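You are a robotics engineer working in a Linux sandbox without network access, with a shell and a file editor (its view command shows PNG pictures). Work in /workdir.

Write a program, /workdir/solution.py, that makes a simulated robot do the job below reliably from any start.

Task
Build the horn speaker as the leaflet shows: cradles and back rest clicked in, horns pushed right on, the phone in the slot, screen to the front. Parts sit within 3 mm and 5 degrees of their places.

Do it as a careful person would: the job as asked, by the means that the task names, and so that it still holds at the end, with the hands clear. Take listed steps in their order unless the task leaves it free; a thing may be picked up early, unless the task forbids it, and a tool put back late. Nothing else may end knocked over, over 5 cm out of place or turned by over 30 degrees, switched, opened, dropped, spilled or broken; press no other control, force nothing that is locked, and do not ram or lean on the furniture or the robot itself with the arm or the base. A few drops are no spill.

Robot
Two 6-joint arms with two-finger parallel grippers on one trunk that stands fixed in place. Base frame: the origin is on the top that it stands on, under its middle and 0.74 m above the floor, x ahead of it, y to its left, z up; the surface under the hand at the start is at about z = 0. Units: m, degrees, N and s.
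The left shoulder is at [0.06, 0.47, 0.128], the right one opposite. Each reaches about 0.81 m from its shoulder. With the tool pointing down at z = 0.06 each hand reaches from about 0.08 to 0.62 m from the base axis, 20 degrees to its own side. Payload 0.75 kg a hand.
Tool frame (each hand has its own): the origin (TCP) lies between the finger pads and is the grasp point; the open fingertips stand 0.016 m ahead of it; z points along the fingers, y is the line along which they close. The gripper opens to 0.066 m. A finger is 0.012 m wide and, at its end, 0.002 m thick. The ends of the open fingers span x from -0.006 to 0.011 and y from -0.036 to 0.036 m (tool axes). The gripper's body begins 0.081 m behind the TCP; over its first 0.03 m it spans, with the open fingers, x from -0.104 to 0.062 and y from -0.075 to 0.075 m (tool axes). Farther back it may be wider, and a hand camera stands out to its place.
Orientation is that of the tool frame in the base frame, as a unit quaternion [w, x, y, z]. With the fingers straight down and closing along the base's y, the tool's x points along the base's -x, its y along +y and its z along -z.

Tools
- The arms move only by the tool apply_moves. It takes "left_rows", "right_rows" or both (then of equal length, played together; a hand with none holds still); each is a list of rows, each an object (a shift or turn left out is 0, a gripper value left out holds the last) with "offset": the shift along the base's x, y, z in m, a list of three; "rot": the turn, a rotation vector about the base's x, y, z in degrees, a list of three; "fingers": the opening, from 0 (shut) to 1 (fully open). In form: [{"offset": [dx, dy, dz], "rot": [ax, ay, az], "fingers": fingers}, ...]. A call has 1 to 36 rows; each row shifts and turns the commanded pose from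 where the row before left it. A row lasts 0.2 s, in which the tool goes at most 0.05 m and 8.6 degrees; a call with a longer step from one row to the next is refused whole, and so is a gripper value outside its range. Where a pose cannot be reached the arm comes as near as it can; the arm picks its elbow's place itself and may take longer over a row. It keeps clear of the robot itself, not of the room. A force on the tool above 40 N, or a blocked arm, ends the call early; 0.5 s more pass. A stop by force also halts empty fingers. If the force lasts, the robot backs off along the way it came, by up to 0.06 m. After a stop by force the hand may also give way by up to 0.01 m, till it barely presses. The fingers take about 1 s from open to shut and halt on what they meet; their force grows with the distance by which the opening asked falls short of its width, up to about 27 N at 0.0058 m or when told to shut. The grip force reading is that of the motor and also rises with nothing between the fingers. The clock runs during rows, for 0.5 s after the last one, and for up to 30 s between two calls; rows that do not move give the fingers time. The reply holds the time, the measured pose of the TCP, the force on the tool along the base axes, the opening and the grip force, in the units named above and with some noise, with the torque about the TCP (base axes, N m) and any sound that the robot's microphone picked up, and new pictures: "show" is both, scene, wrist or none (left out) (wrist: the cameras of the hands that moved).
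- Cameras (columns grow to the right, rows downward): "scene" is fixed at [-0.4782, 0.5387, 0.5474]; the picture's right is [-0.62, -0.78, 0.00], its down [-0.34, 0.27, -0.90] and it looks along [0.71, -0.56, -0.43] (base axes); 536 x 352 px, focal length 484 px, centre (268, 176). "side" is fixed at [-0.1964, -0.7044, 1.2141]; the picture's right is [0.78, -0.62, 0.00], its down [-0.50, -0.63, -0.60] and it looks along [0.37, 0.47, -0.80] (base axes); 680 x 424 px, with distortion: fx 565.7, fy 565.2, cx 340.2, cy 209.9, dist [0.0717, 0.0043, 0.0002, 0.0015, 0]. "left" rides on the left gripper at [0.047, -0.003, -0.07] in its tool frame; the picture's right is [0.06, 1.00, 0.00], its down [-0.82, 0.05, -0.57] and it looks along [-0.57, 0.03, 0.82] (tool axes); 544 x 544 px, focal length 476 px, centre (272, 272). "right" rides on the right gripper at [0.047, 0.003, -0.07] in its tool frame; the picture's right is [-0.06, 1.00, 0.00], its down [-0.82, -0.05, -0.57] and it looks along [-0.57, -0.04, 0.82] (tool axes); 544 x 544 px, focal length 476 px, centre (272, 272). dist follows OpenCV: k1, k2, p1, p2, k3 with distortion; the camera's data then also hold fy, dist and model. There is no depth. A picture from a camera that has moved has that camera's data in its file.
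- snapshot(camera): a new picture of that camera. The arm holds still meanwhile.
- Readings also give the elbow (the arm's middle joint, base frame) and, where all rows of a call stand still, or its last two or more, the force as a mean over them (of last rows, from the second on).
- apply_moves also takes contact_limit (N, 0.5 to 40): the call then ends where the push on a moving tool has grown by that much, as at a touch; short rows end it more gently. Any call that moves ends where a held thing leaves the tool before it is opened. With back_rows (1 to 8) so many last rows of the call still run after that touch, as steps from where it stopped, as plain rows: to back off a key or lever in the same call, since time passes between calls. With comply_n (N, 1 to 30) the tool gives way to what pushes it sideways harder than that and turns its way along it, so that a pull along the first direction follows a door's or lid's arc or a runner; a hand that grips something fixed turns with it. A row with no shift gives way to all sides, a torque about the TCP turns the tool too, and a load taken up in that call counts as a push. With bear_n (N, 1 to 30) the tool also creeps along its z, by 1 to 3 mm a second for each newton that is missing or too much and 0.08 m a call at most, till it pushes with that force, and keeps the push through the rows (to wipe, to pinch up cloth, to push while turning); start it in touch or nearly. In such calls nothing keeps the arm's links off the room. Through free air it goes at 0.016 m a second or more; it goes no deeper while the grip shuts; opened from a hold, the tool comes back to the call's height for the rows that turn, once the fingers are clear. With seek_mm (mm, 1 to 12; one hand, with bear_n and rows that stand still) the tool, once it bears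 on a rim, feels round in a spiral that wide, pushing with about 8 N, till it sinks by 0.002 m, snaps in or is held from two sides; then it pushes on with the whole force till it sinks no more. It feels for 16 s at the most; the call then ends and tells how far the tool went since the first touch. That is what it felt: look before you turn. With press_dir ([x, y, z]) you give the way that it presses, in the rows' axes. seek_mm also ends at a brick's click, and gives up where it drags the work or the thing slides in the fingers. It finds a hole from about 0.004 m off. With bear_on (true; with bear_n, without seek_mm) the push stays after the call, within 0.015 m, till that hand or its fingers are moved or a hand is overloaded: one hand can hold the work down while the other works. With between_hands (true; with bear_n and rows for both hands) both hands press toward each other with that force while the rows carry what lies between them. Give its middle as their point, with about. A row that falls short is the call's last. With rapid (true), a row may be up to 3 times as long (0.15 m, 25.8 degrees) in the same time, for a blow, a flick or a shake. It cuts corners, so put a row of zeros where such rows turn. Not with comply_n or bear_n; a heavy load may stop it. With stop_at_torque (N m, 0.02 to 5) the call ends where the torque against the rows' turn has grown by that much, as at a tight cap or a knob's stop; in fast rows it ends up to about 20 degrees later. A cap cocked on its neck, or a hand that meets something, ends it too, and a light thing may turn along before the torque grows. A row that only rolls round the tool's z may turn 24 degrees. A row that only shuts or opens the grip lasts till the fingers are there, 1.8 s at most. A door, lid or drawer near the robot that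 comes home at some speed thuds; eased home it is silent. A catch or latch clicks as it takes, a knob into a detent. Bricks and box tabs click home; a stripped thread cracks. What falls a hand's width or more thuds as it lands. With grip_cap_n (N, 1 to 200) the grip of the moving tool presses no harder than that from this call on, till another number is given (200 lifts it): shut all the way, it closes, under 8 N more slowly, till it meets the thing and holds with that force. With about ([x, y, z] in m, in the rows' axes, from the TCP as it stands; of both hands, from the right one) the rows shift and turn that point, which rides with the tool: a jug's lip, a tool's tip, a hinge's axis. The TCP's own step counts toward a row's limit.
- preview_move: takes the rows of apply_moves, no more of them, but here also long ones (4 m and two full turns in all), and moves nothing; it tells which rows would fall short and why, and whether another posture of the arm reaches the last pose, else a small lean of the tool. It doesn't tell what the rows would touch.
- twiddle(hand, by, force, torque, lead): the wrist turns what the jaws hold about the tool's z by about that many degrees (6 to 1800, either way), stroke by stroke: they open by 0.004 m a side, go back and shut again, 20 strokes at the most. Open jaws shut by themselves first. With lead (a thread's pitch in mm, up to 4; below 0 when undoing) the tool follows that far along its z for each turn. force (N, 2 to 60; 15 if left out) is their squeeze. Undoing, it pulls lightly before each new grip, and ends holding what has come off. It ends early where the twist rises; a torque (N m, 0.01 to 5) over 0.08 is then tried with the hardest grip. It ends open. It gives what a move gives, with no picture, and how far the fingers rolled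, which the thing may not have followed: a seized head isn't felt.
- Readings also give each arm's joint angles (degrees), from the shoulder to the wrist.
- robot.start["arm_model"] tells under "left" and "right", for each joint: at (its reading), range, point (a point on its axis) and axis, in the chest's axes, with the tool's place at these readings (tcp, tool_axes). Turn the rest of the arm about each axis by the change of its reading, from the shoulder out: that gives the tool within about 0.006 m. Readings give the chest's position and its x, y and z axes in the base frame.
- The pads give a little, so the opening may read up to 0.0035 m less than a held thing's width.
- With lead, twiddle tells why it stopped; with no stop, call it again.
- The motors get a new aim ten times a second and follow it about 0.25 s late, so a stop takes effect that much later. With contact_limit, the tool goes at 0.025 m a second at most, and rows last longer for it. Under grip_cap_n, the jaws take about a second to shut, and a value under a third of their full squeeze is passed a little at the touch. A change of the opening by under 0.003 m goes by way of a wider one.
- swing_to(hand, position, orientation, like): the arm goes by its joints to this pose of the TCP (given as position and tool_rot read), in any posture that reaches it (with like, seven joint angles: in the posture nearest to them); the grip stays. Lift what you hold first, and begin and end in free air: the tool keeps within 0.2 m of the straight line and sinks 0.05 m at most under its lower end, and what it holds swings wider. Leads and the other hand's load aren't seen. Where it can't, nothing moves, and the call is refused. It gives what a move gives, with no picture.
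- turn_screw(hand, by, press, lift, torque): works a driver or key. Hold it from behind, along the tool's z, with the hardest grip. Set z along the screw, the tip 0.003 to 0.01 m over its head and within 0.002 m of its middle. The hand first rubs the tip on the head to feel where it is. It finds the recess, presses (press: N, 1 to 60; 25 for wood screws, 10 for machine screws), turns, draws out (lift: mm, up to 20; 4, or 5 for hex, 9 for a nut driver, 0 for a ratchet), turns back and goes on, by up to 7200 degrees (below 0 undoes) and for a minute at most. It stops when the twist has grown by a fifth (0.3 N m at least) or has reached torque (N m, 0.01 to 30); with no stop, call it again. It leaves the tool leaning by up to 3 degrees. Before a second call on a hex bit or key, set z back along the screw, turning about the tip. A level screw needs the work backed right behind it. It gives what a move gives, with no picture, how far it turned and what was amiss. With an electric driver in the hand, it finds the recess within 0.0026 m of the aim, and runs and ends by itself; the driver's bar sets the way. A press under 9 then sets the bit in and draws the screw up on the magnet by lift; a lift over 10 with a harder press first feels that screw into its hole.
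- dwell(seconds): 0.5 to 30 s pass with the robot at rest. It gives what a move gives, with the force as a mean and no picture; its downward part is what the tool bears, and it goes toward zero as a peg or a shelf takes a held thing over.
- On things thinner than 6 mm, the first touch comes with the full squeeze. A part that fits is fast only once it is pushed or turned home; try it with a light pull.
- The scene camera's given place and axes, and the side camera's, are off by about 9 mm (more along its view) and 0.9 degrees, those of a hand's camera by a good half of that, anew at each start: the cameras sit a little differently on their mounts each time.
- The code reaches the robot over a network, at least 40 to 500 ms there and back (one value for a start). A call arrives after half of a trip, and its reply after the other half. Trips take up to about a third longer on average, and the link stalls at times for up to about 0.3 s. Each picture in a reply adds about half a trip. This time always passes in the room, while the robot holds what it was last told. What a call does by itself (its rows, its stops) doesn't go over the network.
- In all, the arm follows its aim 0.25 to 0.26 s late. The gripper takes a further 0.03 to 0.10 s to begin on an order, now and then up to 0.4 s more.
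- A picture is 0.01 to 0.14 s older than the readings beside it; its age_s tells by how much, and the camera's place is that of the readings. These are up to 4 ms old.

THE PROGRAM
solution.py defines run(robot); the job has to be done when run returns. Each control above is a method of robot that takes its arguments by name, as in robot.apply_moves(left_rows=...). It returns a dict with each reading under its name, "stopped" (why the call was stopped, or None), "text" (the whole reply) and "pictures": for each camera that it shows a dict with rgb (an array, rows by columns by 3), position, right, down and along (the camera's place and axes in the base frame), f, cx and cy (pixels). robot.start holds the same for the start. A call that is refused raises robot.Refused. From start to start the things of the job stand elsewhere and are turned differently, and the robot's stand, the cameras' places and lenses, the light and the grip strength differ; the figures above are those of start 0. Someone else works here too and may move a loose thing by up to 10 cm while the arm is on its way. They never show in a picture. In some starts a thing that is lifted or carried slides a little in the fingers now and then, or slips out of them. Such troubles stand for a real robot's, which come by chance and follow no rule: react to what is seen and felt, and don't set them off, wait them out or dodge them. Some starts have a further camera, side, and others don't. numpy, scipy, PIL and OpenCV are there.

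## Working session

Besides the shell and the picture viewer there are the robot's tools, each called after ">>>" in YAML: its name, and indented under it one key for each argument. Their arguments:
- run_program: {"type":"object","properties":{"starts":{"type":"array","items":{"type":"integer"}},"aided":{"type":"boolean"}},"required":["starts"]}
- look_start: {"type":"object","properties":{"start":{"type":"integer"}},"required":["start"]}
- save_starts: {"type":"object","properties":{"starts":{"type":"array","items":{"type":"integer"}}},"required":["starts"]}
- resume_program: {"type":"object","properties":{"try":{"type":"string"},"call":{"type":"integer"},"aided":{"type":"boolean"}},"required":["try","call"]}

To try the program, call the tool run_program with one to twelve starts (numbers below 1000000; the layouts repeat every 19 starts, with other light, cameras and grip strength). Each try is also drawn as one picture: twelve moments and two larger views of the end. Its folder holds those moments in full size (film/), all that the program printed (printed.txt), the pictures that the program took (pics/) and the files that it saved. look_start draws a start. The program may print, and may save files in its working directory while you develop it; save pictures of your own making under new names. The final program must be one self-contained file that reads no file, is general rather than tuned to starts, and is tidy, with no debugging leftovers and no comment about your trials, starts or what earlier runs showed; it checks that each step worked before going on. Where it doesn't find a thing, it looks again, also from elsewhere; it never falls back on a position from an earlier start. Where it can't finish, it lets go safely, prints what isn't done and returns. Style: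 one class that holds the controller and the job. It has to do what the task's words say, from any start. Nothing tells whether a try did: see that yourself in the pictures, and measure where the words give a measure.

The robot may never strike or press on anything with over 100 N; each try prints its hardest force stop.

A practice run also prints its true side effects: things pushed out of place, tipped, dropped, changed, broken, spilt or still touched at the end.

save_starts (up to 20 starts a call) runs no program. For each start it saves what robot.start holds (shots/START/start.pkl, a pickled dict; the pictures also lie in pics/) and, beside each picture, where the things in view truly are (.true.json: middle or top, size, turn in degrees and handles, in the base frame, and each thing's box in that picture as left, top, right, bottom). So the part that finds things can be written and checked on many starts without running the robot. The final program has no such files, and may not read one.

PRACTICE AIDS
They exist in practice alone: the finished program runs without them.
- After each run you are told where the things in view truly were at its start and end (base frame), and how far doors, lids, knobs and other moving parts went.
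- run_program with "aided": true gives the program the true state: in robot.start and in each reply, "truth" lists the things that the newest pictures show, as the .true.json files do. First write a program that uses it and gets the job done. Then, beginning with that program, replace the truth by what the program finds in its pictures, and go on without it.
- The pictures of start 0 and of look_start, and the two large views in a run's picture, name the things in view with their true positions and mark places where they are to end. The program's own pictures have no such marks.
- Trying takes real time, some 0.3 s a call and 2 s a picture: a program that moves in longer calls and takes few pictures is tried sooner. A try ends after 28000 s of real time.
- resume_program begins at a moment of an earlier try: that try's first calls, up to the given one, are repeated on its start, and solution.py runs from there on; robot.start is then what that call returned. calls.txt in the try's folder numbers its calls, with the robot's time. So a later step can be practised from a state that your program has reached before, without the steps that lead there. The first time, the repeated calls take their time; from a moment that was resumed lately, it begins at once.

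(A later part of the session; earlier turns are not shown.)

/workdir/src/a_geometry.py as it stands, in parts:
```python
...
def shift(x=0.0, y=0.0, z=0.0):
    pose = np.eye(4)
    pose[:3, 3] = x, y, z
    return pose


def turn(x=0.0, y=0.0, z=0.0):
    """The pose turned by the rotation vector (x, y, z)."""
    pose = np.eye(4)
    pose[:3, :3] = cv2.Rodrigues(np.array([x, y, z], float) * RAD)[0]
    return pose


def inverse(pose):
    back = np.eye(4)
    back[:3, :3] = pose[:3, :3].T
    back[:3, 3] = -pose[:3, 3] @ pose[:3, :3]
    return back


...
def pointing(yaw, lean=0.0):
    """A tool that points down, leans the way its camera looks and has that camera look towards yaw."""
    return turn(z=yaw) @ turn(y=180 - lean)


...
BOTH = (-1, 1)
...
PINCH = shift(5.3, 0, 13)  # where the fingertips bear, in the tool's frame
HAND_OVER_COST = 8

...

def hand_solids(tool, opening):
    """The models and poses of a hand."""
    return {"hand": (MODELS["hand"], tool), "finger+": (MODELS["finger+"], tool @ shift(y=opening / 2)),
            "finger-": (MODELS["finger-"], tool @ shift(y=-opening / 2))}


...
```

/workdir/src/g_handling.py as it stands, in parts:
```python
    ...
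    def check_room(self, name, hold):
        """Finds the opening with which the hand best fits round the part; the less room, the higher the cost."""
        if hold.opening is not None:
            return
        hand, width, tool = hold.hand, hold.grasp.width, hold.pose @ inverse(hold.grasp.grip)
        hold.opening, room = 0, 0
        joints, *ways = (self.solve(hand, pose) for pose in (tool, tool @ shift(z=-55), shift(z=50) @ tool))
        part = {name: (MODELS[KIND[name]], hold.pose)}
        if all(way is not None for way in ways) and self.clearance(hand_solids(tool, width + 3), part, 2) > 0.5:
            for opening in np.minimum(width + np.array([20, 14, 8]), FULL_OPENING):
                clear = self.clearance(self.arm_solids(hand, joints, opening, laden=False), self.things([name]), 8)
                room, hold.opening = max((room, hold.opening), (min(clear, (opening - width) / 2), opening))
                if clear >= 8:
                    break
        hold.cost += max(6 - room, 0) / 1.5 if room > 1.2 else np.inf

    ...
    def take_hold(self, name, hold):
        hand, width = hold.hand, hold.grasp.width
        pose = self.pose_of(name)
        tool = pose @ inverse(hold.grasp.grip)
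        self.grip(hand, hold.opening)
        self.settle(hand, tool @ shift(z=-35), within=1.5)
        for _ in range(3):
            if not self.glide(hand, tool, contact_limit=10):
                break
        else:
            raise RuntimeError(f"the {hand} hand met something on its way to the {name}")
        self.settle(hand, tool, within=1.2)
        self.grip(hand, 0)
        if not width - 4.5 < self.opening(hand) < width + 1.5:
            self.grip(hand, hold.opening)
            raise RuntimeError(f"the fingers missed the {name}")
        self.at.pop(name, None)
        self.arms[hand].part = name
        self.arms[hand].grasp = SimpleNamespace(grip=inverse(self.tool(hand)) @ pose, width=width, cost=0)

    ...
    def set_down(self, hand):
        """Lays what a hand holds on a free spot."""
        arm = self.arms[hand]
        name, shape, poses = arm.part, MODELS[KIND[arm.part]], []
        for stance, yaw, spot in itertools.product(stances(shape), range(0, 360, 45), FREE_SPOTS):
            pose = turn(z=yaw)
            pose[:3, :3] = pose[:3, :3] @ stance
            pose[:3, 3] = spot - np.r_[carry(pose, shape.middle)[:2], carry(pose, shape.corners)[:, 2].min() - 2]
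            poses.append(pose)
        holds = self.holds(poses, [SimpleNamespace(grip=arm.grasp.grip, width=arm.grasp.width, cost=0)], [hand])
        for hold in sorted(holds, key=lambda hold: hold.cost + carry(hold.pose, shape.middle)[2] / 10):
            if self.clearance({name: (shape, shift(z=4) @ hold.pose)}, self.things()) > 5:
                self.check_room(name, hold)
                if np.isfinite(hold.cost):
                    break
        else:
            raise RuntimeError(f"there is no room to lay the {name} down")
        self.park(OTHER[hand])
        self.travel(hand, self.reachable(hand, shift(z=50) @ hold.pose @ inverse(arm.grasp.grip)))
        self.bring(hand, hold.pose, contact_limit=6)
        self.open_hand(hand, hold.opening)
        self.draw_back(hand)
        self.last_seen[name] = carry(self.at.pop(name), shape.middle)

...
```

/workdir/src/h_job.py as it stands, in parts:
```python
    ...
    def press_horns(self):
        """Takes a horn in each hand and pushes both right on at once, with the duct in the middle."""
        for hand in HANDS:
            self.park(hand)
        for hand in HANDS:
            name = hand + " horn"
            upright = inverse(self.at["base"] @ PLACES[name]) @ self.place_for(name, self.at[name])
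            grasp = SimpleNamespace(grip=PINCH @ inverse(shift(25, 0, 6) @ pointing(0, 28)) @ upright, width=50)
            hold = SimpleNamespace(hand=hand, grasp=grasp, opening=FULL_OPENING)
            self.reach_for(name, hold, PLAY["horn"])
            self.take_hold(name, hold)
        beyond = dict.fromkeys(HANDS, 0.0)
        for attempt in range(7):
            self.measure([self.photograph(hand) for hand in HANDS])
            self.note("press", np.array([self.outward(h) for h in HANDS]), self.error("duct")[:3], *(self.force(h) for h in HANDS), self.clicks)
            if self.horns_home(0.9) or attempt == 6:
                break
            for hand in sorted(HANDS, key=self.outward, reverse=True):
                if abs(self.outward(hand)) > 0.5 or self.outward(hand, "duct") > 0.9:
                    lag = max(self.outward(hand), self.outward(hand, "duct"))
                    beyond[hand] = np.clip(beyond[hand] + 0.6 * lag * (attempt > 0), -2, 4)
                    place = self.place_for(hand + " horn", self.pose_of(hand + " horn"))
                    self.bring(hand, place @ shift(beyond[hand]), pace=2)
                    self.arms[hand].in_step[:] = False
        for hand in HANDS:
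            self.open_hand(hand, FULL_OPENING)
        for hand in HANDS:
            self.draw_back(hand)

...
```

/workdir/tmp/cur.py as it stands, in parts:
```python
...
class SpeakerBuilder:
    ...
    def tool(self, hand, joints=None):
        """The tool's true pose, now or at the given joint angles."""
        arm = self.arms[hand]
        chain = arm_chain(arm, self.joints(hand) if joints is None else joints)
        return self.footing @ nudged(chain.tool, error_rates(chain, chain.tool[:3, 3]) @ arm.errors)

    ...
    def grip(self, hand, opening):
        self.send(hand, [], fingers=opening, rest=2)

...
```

```bash
cd /workdir && python3 - <<'E'
def sub(p,a,b,n=1):
    s=open(p).read(); assert s.count(a)>=1,(p,a); open(p,'w').write(s.replace(a,b))
A,G,H='src/a_geometry.py','src/g_handling.py','src/h_job.py'
s=open(A).read()
i=s.index('HAND_OVER_COST = 8'); j=s.index('def hand_solids')
s=s[:i]+'''HAND_OVER_COST = 3


def new_grasp(grip, width, cost=0.0, deeper=0.0):
    """A way to hold a part; grip is its pose in the tool's frame, and the hand aims that much deeper."""
    return SimpleNamespace(grip=grip, width=width, cost=cost, deeper=deeper)


def pinches(points, axis, width, cost, plate=None):
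    """Grasps from all sides at these points of a part, closing along an axis.

    For a plate, given by its thin axis and half its thickness, there are shallow ones too, for when it lies flat.
    """
    grasps = []
    for point, angle, side in itertools.product(points, range(0, 360, 10), BOTH):
        across = side * np.eye(3)[axis]
        along = turn(*across * angle)[:3, :3] @ np.roll(across, 1)
        pinch = shift(*point)
        pinch[:3, :3] = np.array([np.cross(across, along), across, along]).T
        grasps.append(new_grasp(PINCH @ inverse(pinch), width, cost))
        if plate and abs(along[plate[0]]) > 0.6:
            thin, half = plate
            pinch[thin, 3] -= np.sign(along[thin]) * (np.abs(pinch[thin, :3]) @ (5, 0, 3) - half + 2)
            grasps.append(new_grasp(PINCH @ inverse(pinch), width, cost + 1, deeper=1.5))
    return grasps


GRASPS = {
    "cradle": pinches([(0, 0, 17)], 1, 6, 0) + pinches([(a * 12, 0, 19) for a in BOTH], 1, 6, 1.5)
    + pinches([(a * 30.2, 0, 48) for a in BOTH], 0, 15.5, 3, plate=(1, 3))
    + pinches([(a * 10, 0, 17) for a in (-1, 0, 1)], 2, 34, 2, plate=(1, 3)),
    "duct": pinches([(0, 0, -2)], 0, 44, 0) + pinches([(0, b * 15, -2) for b in BOTH], 0, 44, 0.7)
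    + [grasp for axis in (0, 2) for grasp in pinches([(0, b * 57, 0) for b in BOTH], axis, 44, 2.5)],
    "horn": pinches([(26, 0, 0)], 1, 50, 0) + pinches([(26, 0, 0)], 2, 50, 0),
    "rest": pinches([(0, 0, 60), (0, 0, 121)], 0, 6, 2.5)
    + [grasp for z in (40, 65, 80, 95, 112) for grasp in pinches([(0, 0, z)], 1, 44, abs(z - 65) / 30, plate=(0, 3))],
    "phone": pinches([(0, 0, 98)], 0, 8, 0) + pinches([(0, 0, 55)], 0, 8, 2)
    + [grasp for z in (40, 62, 85, 105) for grasp in pinches([(0, 0, z)], 1, 58, 1 + abs(z - 62) / 30, plate=(0, 4))],
}


'''+s[j:]
open(A,'w').write(s)
sub(G,"if room > 1.2 else np.inf","if room > 1 else np.inf")
sub(G,"        tool = pose @ inverse(hold.grasp.grip)\n        self.grip(hand, hold.opening)","        tool = shift(z=-hold.grasp.deeper) @ pose @ inverse(hold.grasp.grip)\n        self.grip(hand, hold.opening)")
sub(G,"SimpleNamespace(grip=inverse(self.tool(hand)) @ pose, width=width, cost=0)","new_grasp(inverse(self.tool(hand)) @ pose, width)")
sub(G,"[SimpleNamespace(grip=arm.grasp.grip, width=arm.grasp.width, cost=0)]","[new_grasp(arm.grasp.grip, arm.grasp.width)]")
sub(H,"SimpleNamespace(grip=PINCH @ inverse(shift(25, 0, 6) @ pointing(0, 28)) @ upright, width=50)","new_grasp(PINCH @ inverse(shift(25, 0, 6) @ pointing(0, 28)) @ upright, 50)")
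E
python3 tmp/routes.py
```

```text
left cradle as is right right 0.4 0.4 [ 0.  0. 17.] [ 0.  0. -1.] 1.4s
left cradle [ 81. 158.] up=[0. 1. 0.] left right 6.5 2.1 [-10.    2.8  17. ] [ 0.2 -1.   0. ] [12.  0. 19.] [-0.2  0.  -1. ] 6.2s
left cradle [  5. 195.] up=[0. 1. 0.] left right 6.1 2.1 [10.   2.8 17. ] [-0.2 -1.   0. ] [-12.   0.  19.] [ 0.2  0.  -1. ] 6.2s
left cradle [-16. 188.] up=[ 0. -1.  0.] left right 5.9 2.1 [10.  -2.8 17. ] [-0.2  1.   0. ] [-12.   0.  19.] [ 0.2  0.  -1. ] 5.6s
left cradle [  -3. -175.] up=[0. 1. 0.] right left 6.4 2.1 [-10.    2.8  17. ] [ 0.2 -1.   0. ] [12.  0. 19.] [-0.2  0.  -1. ] 6.6s
left cradle [ -22. -205.] up=[0. 1. 0.] right left 6.7 2.6 [-30.2   2.   48. ] [ 0. -1.  0.] [12.  0. 19.] [-0.3  0.  -0.9] 5.3s
left cradle [  44. -150.] up=[0. 1. 0.] right left 6.6 2.1 [10.   2.8 17. ] [-0.2 -1.   0. ] [-12.   0.  19.] [ 0.2  0.  -1. ] 7.3s
duct as is left left 0.3 0.1 [ 0. -0. -2.] [ 0. -0. -1.] 1.7s
duct [ 50. 216.] up=[1. 0. 0.] left right 2.8 0.1 [ 0. 57.  0.] [-1.  0.  0.] [ 0. -0. -2.] [ 0. -0. -1.] 1.4s
duct [ 71. 241.] up=[-1.  0.  0.] left right 2.7 0.1 [  0. -57.   0.] [1. 0. 0.] [ 0.  0. -2.] [ 0.  0. -1.] 1.4s
duct [-12. 182.] up=[1. 0. 0.] left right 2.9 0.1 [ 0. 57.  0.] [-1.  0.  0.] [ 0. -0. -2.] [ 0. -0. -1.] 1.4s
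duct [-24. 190.] up=[-0.  0. -1.] left right 5.8 0.7 [ 0. 57.  0.] [ 0.  -0.6  0.8] [ 0.  0. -2.] [ 0.  -0.3 -0.9] 4.4s
duct [ 84. 213.] up=[1. 0. 0.] left right 2.8 0.1 [ 0. 57.  0.] [-1.  0.  0.] [ 0. -0. -2.] [ 0. -0. -1.] 1.4s
duct [ 57. 208.] up=[-0.  0. -1.] right left 1.5 4.6 [ 0.  0. -2.] [ 0.  -0.5  0.9] [ 0. 57.  0.] [ 0.  -0.5 -0.9] 5.6s
left horn as is left left 0.3 0.1 [26.  0.  0.] [ 0.  0. -1.] 0.6s
left horn [-22. 154.] up=[-0.2  1.   0. ] left left 0.9 0.2 [26. -0.  0.] [ 0.2 -1.   0. ] 0.7s
left horn [ 17. 157.] up=[-1.  0.  0.] NONE 1.1s
left horn [ -5. 148.] up=[-1.  0.  0.] NONE 1.1s
left horn [ 87. 172.] up=[-0.2  0.   1. ] left left 0.2 0.2 [26.  0.  0.] [ 0.2  0.  -1. ] 0.6s
left horn [ 87. 237.] up=[1. 0. 0.] left right 0.1 0.1 [26.  0.  0.] [-1.  0.  0.] [26.  0.  0.] [-0. -1.  0.] 0.8s
left horn [-33. 217.] up=[-0.2  0.   1. ] left left 0.8 0.1 [26.  0.  0.] [ 0.  0. -1.] 0.6s
back rest as is left left 1.3 1.4 [ 0.  0. 95.] [ 0.  0. -1.] 3.1s
back rest [ 65. 198.] up=[ 0.9 -0.3  0.2] left right 0.8 1.3 [ 0.  0. 65.] [-1.   0.  -0.2] [ 0.  0. 95.] [ 0.  0. -1.] 3.4s
back rest [-27. 192.] up=[1. 0. 0.] left right 1.3 1.3 [ 0.  0. 40.] [-1.   0.   0.2] [ 0.  0. 95.] [ 0.  0. -1.] 3.0s
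back rest [ 50. 108.] up=[ 0.3 -1.   0. ] NONE 6.0s
back rest [  5. 246.] up=[ 0.9 -0.3  0.2] left right 1.8 1.3 [ 0.  0. 65.] [-0.9  0.  -0.5] [ 0.  0. 95.] [ 0.  0. -1.] 4.0s
back rest [ 50. 240.] up=[0.9 0.3 0.2] left right 1.0 1.3 [ 0.  0. 65.] [-1.  0. -0.] [ 0.  0. 95.] [ 0.  0. -1.] 3.6s
back rest [  59. -165.] up=[1. 0. 0.] right left 1.5 1.4 [ 0.  0. 65.] [-0.9  0.  -0.3] [ 0.  0. 95.] [ 0.  0. -1.] 4.5s
phone as is right right 0.2 0.1 [ 0.  0. 98.] [ 0.  0. -1.] 2.3s
phone [ 50. 172.] up=[-1.  0.  0.] left right 4.8 0.1 [-1.  0. 62.] [ 1.  0. -0.] [ 0.  0. 98.] [ 0.  0. -1.] 3.0s
phone [   4. -168.] up=[-1.  0.  0.] right right 10.0 7.2 [-3.8  0.  85. ] [ 0.6  0.  -0.8] 4.3s
phone [  41. -126.] up=[1. 0. 0.] right left 6.0 0.2 [ 2.5  0.  62. ] [-0.9  0.  -0.3] [ 0. -0. 98.] [ 0.  -0.2 -1. ] 3.4s
phone [ 12. 137.] up=[1. 0. 0.] NONE 5.7s
phone [ 90. 138.] up=[1. 0. 0.] left right 4.9 0.1 [-0.  0. 62.] [-1.  0. -0.] [ 0.  0. 98.] [ 0.  0. -1.] 3.5s
phone [-13. 181.] up=[-1.  0.  0.] left right 4.8 0.1 [-1.  0. 62.] [ 1.  0. -0.] [ 0.  0. 98.] [ 0.  0. -1.] 3.4s
```

>>> run_program:
  starts: [1,15,12,2,4,5]
  aided: true

```text
start 1: the program ran to its end; ended at 509 s after 167 calls; force stops 0; side effects: sp duct is still touched; picture: runs/029_start1/film.png
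truly, at the start (base frame, m): grey sound duct middle [0.176, 0.205, 0.035], turned 9.0 degrees; orange horn middle [0.171, 0.33, 0.053], turned -90.0 degrees; orange horn middle [0.171, -0.22, 0.053], turned -90.0 degrees; teal phone middle [0.303, -0.01, 0.071], turned -90.0 degrees; notched cradle middle [0.283, -0.135, 0.04], turned -90.0 degrees; notched cradle middle [0.283, -0.19, 0.04], turned -90.0 degrees; padded back rest middle [0.282, 0.089, 0.025], turned -128.0 degrees; speaker leaflet middle [0.447, -0.013, 0.133], turned -89.0 degrees; speaker parts board middle [0.215, 0.055, 0.022], turned -90.0 degrees; slotted speaker base middle [0.18, 0.055, 0.015], turned -90.0 degrees
truly, at the end (base frame, m): grey sound duct middle [0.188, 0.074, 0.234], turned 91.0 degrees; orange horn middle [0.17, 0.33, 0.053], turned -90.0 degrees; orange horn middle [0.17, -0.22, 0.053], turned -90.0 degrees; teal phone middle [0.303, -0.01, 0.071], turned -90.0 degrees; notched cradle middle [0.18, 0.098, 0.043], turned -90.0 degrees; notched cradle middle [0.18, 0.012, 0.043], turned -90.0 degrees; padded back rest middle [0.285, 0.085, 0.022], turned -132.0 degrees; slotted speaker base middle [0.18, 0.055, 0.015], turned -90.0 degrees; speaker parts board middle [0.215, 0.055, 0.022], turned -90.0 degrees; speaker leaflet middle [0.447, -0.013, 0.133], turned -89.0 degrees
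meet 0.30 215 [ 3.56 -3.17  1.11  1.89  0.91  0.44]
Trying again: it can't be made out how the duct sits in the fingers.
checkpoint 06_duct call 124
   cpu 76 t 368
   duct left right cost 0.0 7.0 [ 1.07  0.25 -1.06] [-0. -0. -1.] 0 [  0. -57.   0.] [ 0.    0.64 -0.77] 58.0
   meet 0.26 181 [ 1.78 -1.43  1.9  -3.   -0.63 -0.16]
Trying again: it can't be made out how the duct sits in the fingers.
checkpoint 07_duct call 130
   cpu 80 t 386
   duct left right cost 0.0 7.0 [ 1.07  0.25 -1.06] [-0. -0. -1.] 0 [  0. -57.   0.] [ 0.    0.64 -0.77] 58.0
   meet 0.31 222 [ 2.35  0.26  0.81 -0.65  0.53  0.87]
Trying again: it can't be made out how the duct sits in the fingers.
checkpoint 08_duct call 136
   cpu 85 t 406
   duct left right cost 0.0 7.0 [ 1.07  0.25 -1.06] [-0. -0. -1.] 0 [  0. -57.   0.] [ 0.    0.64 -0.77] 58.0
   meet 0.30 211 [ 1.66  0.98  0.41 -1.36  0.18  0.52]
Trying again: it can't be made out how the duct sits in the fingers.
checkpoint 09_duct call 142
   cpu 91 t 426
   duct left right cost 0.0 7.0 [ 1.07  0.25 -1.06] [-0. -0. -1.] 0 [  0. -57.   0.] [ 0.    0.64 -0.77] 58.0
   meet 0.26 189 [ 1.56 -0.58 -2.27 -0.55 -0.04  0.27]
Trying again: it can't be made out how the duct sits in the fingers.
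checkpoint 10_duct call 148
   cpu 94 t 445
   duct left right cost 0.0 7.0 [ 1.07  0.25 -1.06] [-0. -0. -1.] 0 [  0. -57.   0.] [ 0.    0.64 -0.77] 58.0
   meet 0.28 201 [ 0.8   0.51 -0.12 -1.06  0.24  0.54]
Trying again: it can't be made out how the duct sits in the fingers.
checkpoint 11_duct call 154
   cpu 98 t 464
   duct left right cost 0.0 7.0 [ 1.07  0.25 -1.06] [-0. -0. -1.] 0 [  0. -57.   0.] [ 0.    0.64 -0.77] 58.0
   meet 0.27 188 [ 0.85  0.34  2.74 -3.96 -0.55  0.14]
Trying again: it can't be made out how the duct sits in the fingers.
checkpoint 12_duct call 160
   cpu 102 t 483
   duct left right cost 0.0 7.0 [ 1.07  0.25 -1.06] [-0. -0. -1.] 0 [  0. -57.   0.] [ 0.    0.64 -0.77] 58.0
   meet 0.26 190 [ 0.84  1.99  0.43 -0.48  0.08  0.44]
Giving up: it can't be made out how the duct sits in the fingers.
checkpoint 13_end call 165
   cpu 106 t 498
Trying again: there is no room to lay the duct down.
checkpoint 14_end call 166
   cpu 106 t 503
Trying again: there is no room to lay the duct down.
checkpoint 15_end call 166
   cpu 106 t 503
Giving up: there is no room to lay the duct down.
Not done: the duct isn't mounted; the left horn isn't mounted; the right horn isn't mounted; the back rest isn't mounted; the phone isn't mounted.

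start 15: the program ran to its end; ended at 1539 s after 657 calls; force stops 0; side effects: none; picture: runs/029_start15/film.png
truly, at the start (base frame, m): grey sound duct middle [0.235, 0.166, 0.035], turned 14.0 degrees; orange horn middle [0.17, 0.28, 0.053], turned -90.0 degrees; orange horn middle [0.171, -0.27, 0.053], turned -90.0 degrees; teal phone middle [0.303, -0.06, 0.071], turned -90.0 degrees; notched cradle middle [0.283, -0.185, 0.04], turned -90.0 degrees; notched cradle middle [0.283, -0.24, 0.04], turned -90.0 degrees; padded back rest middle [0.304, 0.069, 0.033], turned -172.0 degrees; speaker leaflet middle [0.476, -0.017, 0.133], turned -93.0 degrees; speaker parts board middle [0.215, 0.005, 0.022], turned -90.0 degrees; slotted speaker base middle [0.18, 0.005, 0.015], turned -90.0 degrees
truly, at the end (base frame, m): grey sound duct middle [0.011, 0.24, 0.026], turned -90.0 degrees; orange horn middle [0.173, 0.175, 0.053], turned -94.0 degrees; orange horn middle [0.14, -0.352, 0.053], turned -114.0 degrees; teal phone middle [0.28, -0.17, 0.071], turned -93.0 degrees; notched cradle middle [0.163, -0.056, 0.043], turned -93.0 degrees; notched cradle middle [0.158, -0.142, 0.043], turned -93.0 degrees; padded back rest middle [0.261, -0.057, 0.028], turned -160.0 degrees; speaker parts board middle [0.195, -0.1, 0.022], turned -93.0 degrees; slotted speaker base middle [0.161, -0.099, 0.015], turned -93.0 degrees
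13 -0.56] [-0.99  4.78 -1.8 ] True 1
   glance [ 2.31  0.11 25.29 -0.09 -0.11 -0.6 ]
   slide [ 2.43  0.08 25.81  0.56  0.06 -0.69] [-1.31  5.88 -1.9 ] True 1
   glance [ 2.09 -0.15 25.14  1.37  0.72 -1.18]
Trying again: the duct didn't go into its place.
checkpoint 12_duct call 604
   cpu 395 t 1415
   duct left left cost 0.0 3.0 [-0.49  4.48  2.76] [-0.    0.28 -0.96] 0 [-0.49  4.48  2.76] [-0.    0.28 -0.96] 64.0
   present 0.94 201 [ 2.2  -1.19 -2.32 -0.02 -0.35 -0.05] [0.04]
   above [-0.55  1.4  30.39  0.24  0.02  0.27]
   slide [ 0.03  0.68 26.19  0.24  0.04  0.13] [ 0.01 -0.4  -1.2 ] True 1
   slide [ 0.02  1.69 26.19  0.31  0.16 -0.18] [-0.14  2.3  -1.3 ] True 1
   glance [ 1.18 -0.65 23.3  -0.32  0.44 -0.5 ]
   slide [ 1.17  0.97 22.98  0.17  0.48 -0.75] [-1.26  3.58 -1.5 ] True 2
   glance [ 1.44  2.03 23.6  -1.33  0.09 -0.31]
   slide [ 2.21  0.82 21.26 -0.67 -0.34 -0.74] [ 0.  -0.2  3.4] True 2
   slide [ 2.02  1.25 15.38 -0.42 -0.31 -0.38] [ 0.75 -2.69  2.2 ] True 2
   slide [ 1.68  2.5  13.79 -0.17 -0.19 -0.59] [-1.7   5.47 -0.7 ] True 2
   slide [ 1.05  2.6  11.91  0.24 -0.13 -0.51] [0.28 1.11 0.9 ] True 2
   slide [ 1.07  3.45 13.71  0.4  -0.13 -0.52] [-1.39  4.98 -1.8 ] True 2
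   glance [  0.57   1.56  13.6  -10.04   0.51  -0.46]
   slide [ 0.87  1.21 14.77 -7.39  0.16 -0.52] [-0.07  3.8  -1.1 ] True 1
   glance [ 1.03  3.19 15.18 -6.74  0.13 -0.83]
   slide [ 1.48  2.26 16.08 -5.81  0.03 -0.84] [0.1 0.1 0.7] True 2
   glance [ 1.66  3.59 17.02 -5.17  0.4  -1.31]
   slide [ 2.07  2.36 17.92 -4.26  0.08 -1.12] [-0.63  1.89  1.6 ] True 2
   glance [ 2.94  4.2  19.12 -3.39  0.08 -1.67]
   slide [ 3.34  4.46 19.93 -2.82 -0.02 -1.65] [-1.29  4.78 -2.3 ] True 1
   glance [ 3.47  4.16 20.04 -2.79 -0.04 -1.51]
   slide [ 3.57  3.88 19.85 -2.71  0.04 -1.49] [-0.08 -0.9   2.4 ] True 2
   glance [ 3.64  5.41 21.1  -1.99 -0.08 -1.44]
   slide [ 3.99  4.56 20.32 -1.81 -0.1  -1.38] [ 1.09 -5.18  5.2 ] True 2
   glance [ 4.29  5.56 21.22 -1.66 -0.13 -1.3 ]
   slide [ 3.82  5.93 22.68 -1.01  0.16 -1.19] [-1.48  4.47 -2.  ] True 1
   glance [ 4.11  5.38 22.95 -1.12  0.24 -1.33]
   slide [ 4.58  5.36 23.25 -0.86  0.14 -1.29] [-1.12  6.38 -1.4 ] True 1
   glance [ 4.64  5.6  23.35 -0.59  0.11 -1.11]
Giving up: the duct didn't go into its place.
checkpoint 13_end call 649
   cpu 432 t 1508
Not done: the duct isn't mounted; the left horn isn't mounted; the right horn isn't mounted; the back rest isn't mounted; the phone isn't mounted; a tab isn't clicked in.

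start 12: the program ran to its end; ended at 1049 s after 408 calls; force stops 0; side effects: none; picture: runs/029_start12/film.png
truly, at the start (base frame, m): grey sound duct middle [0.293, 0.3, 0.035], turned -90.0 degrees; orange horn middle [0.171, 0.33, 0.053], turned -90.0 degrees; orange horn middle [0.171, -0.22, 0.053], turned -90.0 degrees; teal phone middle [0.303, -0.01, 0.071], turned -90.0 degrees; notched cradle middle [0.283, -0.135, 0.04], turned -90.0 degrees; notched cradle middle [0.283, -0.19, 0.04], turned -90.0 degrees; padded back rest middle [0.309, 0.088, 0.072], turned 94.0 degrees; speaker leaflet middle [0.484, 0.034, 0.133], turned -81.0 degrees; speaker parts board middle [0.215, 0.055, 0.022], turned -90.0 degrees; slotted speaker base middle [0.18, 0.055, 0.015], turned -90.0 degrees
truly, at the end (base frame, m): grey sound duct middle [0.181, 0.056, 0.069], turned -89.0 degrees; orange horn middle [0.18, 0.147, 0.068], turned 180.0 degrees; orange horn middle [0.181, -0.036, 0.068], turned 0.0 degrees; teal phone middle [0.181, 0.056, 0.112], turned -90.0 degrees; notched cradle middle [0.181, 0.098, 0.043], turned 90.0 degrees; notched cradle middle [0.181, 0.012, 0.043], turned -90.0 degrees; padded back rest middle [0.203, 0.055, 0.076], turned -90.0 degrees; slotted speaker base middle [0.181, 0.055, 0.015], turned -90.0 degrees; speaker parts board middle [0.215, 0.055, 0.022], turned -90.0 degrees; speaker leaflet middle [0.484, 0.034, 0.133], turned -81.0 degrees
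 phone left left cost 0.1 0.1 [ 0.  0. 98.] [ 0. -0. -1.] 28.0 [ 0.  0. 98.] [ 0. -0. -1.] 28.0
   pick 0.86 55 [ 0.59  0.07 -1.53  0.36 -0.26  0.09]
   present 0.83 548 [ 0.36 -0.19 -1.99  0.11 -0.38 -0.  ] [0.93 0.9  0.91]
   above [-0.    0.59 44.96  0.02  0.02  0.31]
   slide [ 0.64 -0.1  39.73 -0.45 -0.15 -0.16] [ 1.48 -3.41  0.6 ] False 3
   slide [-0.12  1.17 29.61  0.52  0.19  0.04] [-1.19  1.51 -1.3 ] False 3
   slide [ 0.97 -0.86 19.14 -0.3  -0.14  0.25] [ 1.47 -4.51 -0.6 ] False 3
   slide [ 0.5  -0.68  6.69  0.11 -0.21 -0.15] [0.41 0.9  0.6 ] False 3
   slide [ 0.08 -0.34  0.17  0.11 -0.03 -0.44] [0.41 1.4  0.9 ] True 1
   glance [-0.12  0.09  0.18  0.3   0.04 -0.09]
   result 0.81 [-0.31  0.61  0.2  -0.    0.08  0.33] t 839 clicks 1
checkpoint 10_fast call 343
   cpu 134 t 839
   inspect 1 
      left cradle [-0.06  0.1   0.11 -0.01 -0.03  0.01] 
      right cradle [-0.01  0.06  0.02  0.13 -0.03 -0.17] 
      duct [-0.15  0.2   0.08  0.03 -0.04  0.49] 
      left horn [-0.54  0.43 -0.76 -1.19 -0.02  0.02] 
      right horn [ 0.44 -0.79 -1.29  2.46  0.01 -0.16] 
      back rest [ 0.04 -0.02 -0.5   0.05 -0.04  0.14] 
      phone [-0.19  0.4   0.1   0.03 -0.03  0.36]
   click right duct 2 [ 1.28 -1.88 -0.32] [-0.97 -0.15  4.35] 2
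   click right duct 3.0 [ 1.36 -1.67 -0.41] [-1.23 -0.78  4.71] 3
   off 2
   click left duct 2 [ 0.22 -0.7   0.11] [-0.51 -0.35  4.25] 3
   off 2
Trying again: the right arm can't reach.
checkpoint 11_fast call 372
   cpu 138 t 935
   inspect 2 
      left cradle [-0.05  0.07  0.13 -0.01 -0.03  0.02] 
      right cradle [-0.04  0.05 -0.02  0.01 -0.02 -0.18] 
      duct [-0.05  0.3   0.1   0.06 -0.05  0.51] 
      left horn [-0.45  0.55 -0.8  -1.54  0.01  0.03] 
      right horn [ 0.45 -1.11 -1.37  2.56  0.   -0.26] 
      back rest [ 0.02 -0.02 -0.48  0.05 -0.05  0.15] 
      phone [-0.07  0.48  0.13  0.08 -0.03  0.39]
   click right duct 2 [ 0.7   0.19 -0.3 ] [-0.14  4.27  1.87] 3
   off 2
   click left duct 2 [-0.4  -0.07  0.13] [-0.01  0.54  3.61] 3
   off 3
   inspect 3 
      left cradle [-0.05  0.06  0.13  0.01 -0.04  0.03] 
      right cradle [-0.03 -0.02 -0.01  0.09 -0.03 -0.18] 
      duct [-0.02  0.3   0.13  0.01 -0.07  0.53] 
      left horn [-0.43  0.59 -0.87 -1.64 -0.04  0.02] 
      right horn [ 0.49 -1.18 -1.28  2.52 -0.   -0.23] 
      back rest [ 0.   -0.04 -0.48  0.02 -0.06  0.16] 
      phone [-0.06  0.52  0.16  0.02 -0.05  0.42]
checkpoint 12_end call 407
   cpu 145 t 1042
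The horn speaker is built.

start 2: the program ran to its end; ended at 973 s after 399 calls; force stops 0; side effects: none; picture: runs/029_start2/film.png
truly, at the start (base frame, m): grey sound duct middle [0.375, 0.335, 0.028], turned -178.0 degrees; orange horn middle [0.17, 0.33, 0.053], turned -90.0 degrees; orange horn middle [0.171, -0.22, 0.053], turned -90.0 degrees; teal phone middle [0.303, -0.01, 0.071], turned -90.0 degrees; notched cradle middle [0.283, -0.135, 0.04], turned -90.0 degrees; notched cradle middle [0.283, -0.19, 0.04], turned -90.0 degrees; padded back rest middle [0.289, 0.071, 0.02], turned 92.0 degrees; speaker leaflet middle [0.462, 0.024, 0.133], turned -93.0 degrees; speaker parts board middle [0.215, 0.055, 0.022], turned -90.0 degrees; slotted speaker base middle [0.18, 0.055, 0.015], turned -90.0 degrees
truly, at the end (base frame, m): grey sound duct middle [0.18, 0.057, 0.069], turned 90.0 degrees; orange horn middle [0.18, 0.148, 0.068], turned 180.0 degrees; orange horn middle [0.18, -0.034, 0.068], turned 0.0 degrees; teal phone middle [0.179, 0.058, 0.112], turned -90.0 degrees; notched cradle middle [0.18, 0.1, 0.043], turned 90.0 degrees; notched cradle middle [0.18, 0.014, 0.043], turned -90.0 degrees; padded back rest middle [0.202, 0.057, 0.076], turned -90.0 degrees; slotted speaker base middle [0.18, 0.057, 0.015], turned -90.0 degrees; speaker parts board middle [0.215, 0.056, 0.022], turned -90.0 degrees; speaker leaflet middle [0.462, 0.024, 0.133], turned -93.0 degrees
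  0.06 -0.14  0.05] 
      duct [-0.11  1.05  0.06  0.05 -0.07  0.26] 
      left horn [-1.24  1.32 -1.13 -2.24 -0.02  0.4 ] 
      right horn [ 0.32 -0.73 -1.35  2.46 -0.    0.13] 
      back rest [ 0.05 -0.11 -0.47 -0.05 -0.17  0.11] 
      phone [-1.01  1.8   0.01  0.07 -0.01  0.26]
   press [0.64 1.24] [-0.39  0.29  0.89] [ 0.39 -0.34  0.1 ] [-0.43 -2.33 -0.02] 1
   press [ 0.36 -0.39] [-0.18  0.99  0.37] [-0.68  2.53  0.11] [-0.44 -2.03  0.05] 3
   press [-0.06 -0.53] [-0.17  0.96  0.32] [-0.32  1.75  0.14] [-0.13 -1.71  0.07] 3
   press [-0.55 -0.72] [-0.18  1.16  0.22] [-0.08  2.19 -0.24] [-0.5  -3.07  0.45] 1
   press [ 0.44 -0.15] [-0.17  1.11  0.26] [-0.19 -0.24  3.22] [ 0.8   2.88 -0.93] 1
   press [ 0.45 -0.86] [-0.07  1.14  0.2 ] [0.22 0.07 4.08] [-0.6  -2.33  0.79] 1
   press [ 0.55 -1.54] [0.06 1.29 0.25] [-0.03  0.18  4.49] [-0.41 -3.41  1.15] 1
   inspect 2 
      left cradle [-0.07 -0.22  0.12  0.23 -0.03  0.03] 
      right cradle [ 0.01  0.04  0.07 -0.12 -0.12 -0.03] 
      duct [-0.24  0.56  0.06 -0.01 -0.06 -0.01] 
      left horn [ 0.15 -0.16 -0.72 -0.73 -0.03  0.02] 
      right horn [ 0.09 -0.04 -0.61  0.52 -0.01 -0.23] 
      back rest [ 0.02 -0.08 -0.85  0.02 -0.16  0.18] 
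      phone [-1.13  0.78 -0.05  0.03  0.06  0.1 ]
   click right duct 2 [-0.47  0.71  0.43] [-0.49  3.56  1.73] 3
   off 2
   click left duct 2 [ 0.9   0.13 -0.06] [-1.36 -0.61  4.71] 3
   off 2
Trying again: the right arm can't reach.
checkpoint 10_fast call 370
   cpu 140 t 881
   inspect 2 
      left cradle [-0.05  0.05  0.15 -0.04 -0.03 -0.04] 
      right cradle [-0.03  0.09  0.09 -0.2  -0.11 -0.09] 
      duct [-0.14  0.72  0.08  0.07 -0.06 -0.07] 
      left horn [ 0.31  0.09 -0.53 -0.59 -0.01  0.01] 
      right horn [ 0.06 -0.06 -0.74  0.73 -0.02 -0.29] 
      back rest [ 0.03 -0.08 -0.65  0.02 -0.17  0.21] 
      phone [-1.    0.88  0.01  0.07  0.02  0.  ]
   click right duct 2 [-0.12  0.1   0.51] [-0.4   3.53  1.9 ] 2
   click right duct 3.0 [-0.02  0.1   0.5 ] [-0.81  2.55  3.86] 3
   off 3
   inspect 3 
      left cradle [-0.05  0.07  0.2  -0.05 -0.03 -0.05] 
      right cradle [-0.03  0.    0.09  0.07 -0.09 -0.14] 
      duct [-0.11  0.81  0.11  0.05 -0.07 -0.09] 
      left horn [ 0.37  0.19 -0.59 -0.78 -0.03  0.02] 
      right horn [ 0.07 -0.13 -0.66  0.66 -0.04 -0.28] 
      back rest [ 0.02 -0.11 -0.58  0.01 -0.18  0.2 ] 
      phone [-0.99  0.98  0.04  0.05  0.01 -0.02]
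checkpoint 11_end call 398
   cpu 147 t 966
The horn speaker is built.

start 4: the program ran to its end; ended at 1120 s after 452 calls; force stops 0; side effects: none; picture: runs/029_start4/film.png
truly, at the start (base frame, m): grey sound duct middle [0.152, 0.124, 0.035], turned 176.0 degrees; orange horn middle [0.171, 0.23, 0.053], turned -90.0 degrees; orange horn middle [0.171, -0.32, 0.053], turned -90.0 degrees; teal phone middle [0.303, -0.11, 0.071], turned -90.0 degrees; notched cradle middle [0.283, -0.235, 0.04], turned -90.0 degrees; notched cradle middle [0.283, -0.29, 0.04], turned -90.0 degrees; padded back rest middle [0.293, 0.025, 0.073], turned -90.0 degrees; speaker leaflet middle [0.477, -0.036, 0.133], turned -88.0 degrees; speaker parts board middle [0.215, -0.045, 0.022], turned -90.0 degrees; slotted speaker base middle [0.18, -0.045, 0.015], turned -90.0 degrees
truly, at the end (base frame, m): grey sound duct middle [0.179, -0.045, 0.069], turned 90.0 degrees; orange horn middle [0.178, 0.047, 0.068], turned -180.0 degrees; orange horn middle [0.18, -0.136, 0.068], turned 0.0 degrees; teal phone middle [0.179, -0.046, 0.112], turned -90.0 degrees; notched cradle middle [0.179, -0.002, 0.043], turned -90.0 degrees; notched cradle middle [0.179, -0.088, 0.043], turned -90.0 degrees; padded back rest middle [0.201, -0.045, 0.076], turned -90.0 degrees; slotted speaker base middle [0.179, -0.045, 0.015], turned -90.0 degrees; speaker parts board middle [0.215, -0.045, 0.022], turned -90.0 degrees; speaker leaflet middle [0.477, -0.036, 0.133], turned -88.0 degrees
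.97 -0.47  0.35]
   present 0.76 506 [10.14  1.    4.61 -0.03  4.23 -0.09] [0.96 0.88 0.95]
   above [-0.08  0.49 43.43 -0.12  0.05 -0.  ]
   slide [-0.2  -0.26 35.06 -0.2  -0.03  0.08] [ 1.8  5.2 -0.2] False 3
   slide [-0.3  -1.52 22.57 -0.2  -0.03  0.2 ] [ 0.4  4.  -0.5] False 3
   slide [-0.53 -0.72  8.72 -0.12  0.24 -0.16] [0.2 0.3 0.3] False 3
   slide [-0.49 -1.6   0.2  -0.18 -0.17  0.07] [-0.7 -0.8  0.6] True 1
   glance [-0.15 -3.08  0.39 -0.59 -0.29  0.03]
   result 0.80 [-0.4  -1.45  0.11 -0.3  -0.45 -0.34] t 863 clicks 1
checkpoint 10_fast call 355
   cpu 135 t 863
   inspect 1 
      left cradle [-0.12 -0.03  0.09 -0.26 -0.05  0.01] 
      right cradle [-0.11 -0.43  0.05  0.64 -0.06 -0.07] 
      duct [-0.34 -0.1   0.12  0.01 -0.14 -0.3 ] 
      left horn [-0.64  0.86 -1.21 -2.36 -0.09 -0.02] 
      right horn [-1.55 -1.85 -1.28  2.42  0.03 -0.29] 
      back rest [ 0.01  0.04 -0.5   0.07 -0.14 -0.33] 
      phone [-0.77 -1.05  0.11  0.01 -0.09 -0.34]
   press [0.34 1.99] [-0.92 -0.27  0.89] [ 0.53 -0.43 -2.37] [-0.55 -1.8   0.52] 1
   press [ 0.4  -0.86] [-0.86  0.71  0.85] [ 0.75 -0.23 -2.01] [-0.89 -3.11  2.33] 2
   inspect 2 
      left cradle [-0.05  0.05  0.16 -0.03 -0.12  0.15] 
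      right cradle [ 0.04 -0.06  0.06 -0.11 -0.05  0.05] 
      duct [-0.51  0.84  0.3   0.12 -0.1   0.1 ] 
      left horn [-1.34  0.92 -0.84 -2.22 -0.04  0.28] 
      right horn [-0.11  0.2  -0.38 -0.    0.02  0.07] 
      back rest [ 0.06  0.06 -0.24  0.07 -0.19 -0.38] 
      phone [-0.91 -0.2   0.32  0.05 -0.04  0.1 ]
   click right duct 2 [ 0.82 -0.7  -0.36] [-1.21 -0.41  3.75] 3
   off 2
   click left duct 2 [1.25 2.14 0.01] [-0.87  0.6   3.57] 3
   off 2
   click right back rest 2 [-0.45 -0.65 -0.09] [2.49 3.34 1.97] 2
   click right back rest 3.5 [-0.56 -0.76 -0.11] [3.05 3.16 4.21] 2
   click right back rest 7.0 [-0.68 -0.67 -0.24] [2.71 2.2  7.  ] 2
   off 2
   click left duct 2 [ 1.67 -1.33  0.11] [-0.22  1.57  2.08] 2
   click left duct 3.75 [ 1.7  -1.51  0.09] [-0.39  0.16  4.8 ] 3
   off 3
   inspect 3 
      left cradle [-0.06  0.04  0.2   0.   -0.08  0.18] 
      right cradle [ 0.01 -0.09  0.06  0.06 -0.05  0.13] 
      duct [-0.34  0.44  0.2   0.02 -0.09  0.1 ] 
      left horn [-1.17  1.   -1.07 -2.35 -0.07  0.21] 
      right horn [ 0.05 -0.27 -0.64  0.88  0.03  0.13] 
      back rest [ 0.04  0.09 -0.33  0.05 -0.21 -0.36] 
      phone [-0.75 -0.54  0.2   0.02 -0.07  0.12]
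checkpoint 11_end call 451
   cpu 151 t 1112
The horn speaker is built.

start 5: the program ran to its end; ended at 1334 s after 548 calls; force stops 0; side effects: none; picture: runs/029_start5/film.png
truly, at the start (base frame, m): grey sound duct middle [0.293, 0.2, 0.035], turned -90.0 degrees; orange horn middle [0.17, 0.23, 0.053], turned -90.0 degrees; orange horn middle [0.171, -0.32, 0.053], turned -90.0 degrees; teal phone middle [0.303, -0.11, 0.071], turned -90.0 degrees; notched cradle middle [0.283, -0.235, 0.04], turned -90.0 degrees; notched cradle middle [0.283, -0.29, 0.04], turned -90.0 degrees; padded back rest middle [0.293, 0.025, 0.073], turned -90.0 degrees; speaker parts board middle [0.215, -0.045, 0.022], turned -90.0 degrees; speaker leaflet middle [0.487, -0.028, 0.133], turned -90.0 degrees; slotted speaker base middle [0.18, -0.045, 0.015], turned -90.0 degrees
truly, at the end (base frame, m): grey sound duct middle [0.181, -0.045, 0.069], turned -90.0 degrees; orange horn middle [0.18, 0.045, 0.068], turned 180.0 degrees; orange horn middle [0.18, -0.137, 0.068], turned 0.0 degrees; teal phone middle [0.181, -0.046, 0.112], turned -90.0 degrees; notched cradle middle [0.18, -0.003, 0.043], turned -90.0 degrees; notched cradle middle [0.18, -0.089, 0.043], turned -90.0 degrees; padded back rest middle [0.202, -0.046, 0.076], turned -90.0 degrees; slotted speaker base middle [0.18, -0.046, 0.015], turned -90.0 degrees; speaker parts board middle [0.215, -0.045, 0.022], turned -90.0 degrees; speaker leaflet middle [0.487, -0.028, 0.133], turned -90.0 degrees
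 
      right cradle [-0.19 -0.11  0.15 -0.25 -0.06  0.21] 
      duct [ 0.11  0.38  0.22  0.02 -0.05 -0.02] 
      left horn [-0.45 -0.14 -0.34 -0.05 -0.05  0.02] 
      right horn [-0.42 -0.   -0.38  0.15 -0.02  0.13] 
      back rest [ 0.05  0.16 -0.68  0.08 -0.04 -0.47] 
      phone [ 0.44 -0.37  0.23  0.01  0.    0.17]
   click right duct 2 [ 0.7  -1.5   0.22] [-1.24  0.42  3.84] 3
   off 2
   click left duct 2 [-0.2   0.    0.23] [-1.08  1.07  3.28] 3
   off 2
   click right back rest 2 [0.02 0.02 0.74] [ 0.24 -0.8   3.95] 2
   click right back rest 3.5 [0.02 0.02 0.64] [ 0.46 -0.33  5.45] 2
   click right back rest 7.0 [0.03 0.12 0.64] [0.75 0.06 8.53] 2
   off 1
   click left duct 2 [0.7  1.81 0.22] [-1.08  3.55  3.34] 2
   click left duct 3.75 [0.79 1.72 0.23] [-1.47  3.16  4.5 ] 2
   click left duct 7.5 [1.08 0.83 0.09] [-2.15  2.56  8.45] 2
   off 2
   click right duct 2 [ 0.89 -0.99  0.34] [-1.47 -0.38  4.51] 2
   click right duct 4.0 [ 0.99 -0.99  0.34] [-1.46 -0.56  4.38] 2
   click right duct 8.0 [ 0.97 -0.9   0.24] [-2.5  -0.92  8.96] 2
   off 1
Trying again: the left arm can't reach.
checkpoint 12_fast call 499
   cpu 161 t 1191
   inspect 1 
      left cradle [-0.02  0.05  0.16 -0.06  0.02 -0.08] 
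      right cradle [ 0.    0.06  0.15 -0.14 -0.05  0.19] 
      duct [ 0.64  0.42  0.2  -0.05 -0.02  0.02] 
      left horn [-0.08  0.18 -0.61 -0.71  0.03  0.03] 
      right horn [ 0.03 -0.16 -0.48  0.72  0.02  0.08] 
      back rest [-0.44  0.13 -0.58  0.07 -0.66 -0.41] 
      phone [ 0.98 -0.29  0.22 -0.05 -0.04  0.18]
   click right duct 2 [0.23 0.17 0.54] [-1.32  0.59  4.  ] 2
   click right duct 3.0 [0.23 0.17 0.54] [-1.22  0.7   3.69] 2
   click right duct 6.0 [0.23 0.17 0.44] [-2.09 -0.26  6.8 ] 2
   off 1
   click left duct 2 [-0.19 -0.03  0.13] [-1.37  0.31  4.33] 2
   click left duct 3.25 [-0.19 -0.03  0.13] [-0.91  0.97  4.29] 2
   click left duct 6.5 [-0.19 -0.13  0.03] [-1.89  1.03  6.84] 2
   off 2
   click right back rest 2 [ 0.16 -0.02  0.46] [2.46 2.66 2.46] 3
   off 3
   inspect 3 
      left cradle [-0.02  0.07  0.17 -0.13  0.   -0.07] 
      right cradle [ 0.05  0.02  0.12 -0.11 -0.03  0.18] 
      duct [ 0.67  0.3   0.18  0.   -0.06  0.03] 
      left horn [-0.11  0.21 -0.61 -0.84  0.03  0.06] 
      right horn [ 0.02 -0.39 -0.75  1.26  0.01  0.03] 
      back rest [ 0.05  0.13 -0.48  0.1  -0.12 -0.41] 
      phone [ 0.99 -0.47  0.18  0.02  0.01  0.17]
checkpoint 13_end call 547
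   cpu 167 t 1327
The horn speaker is built.
```

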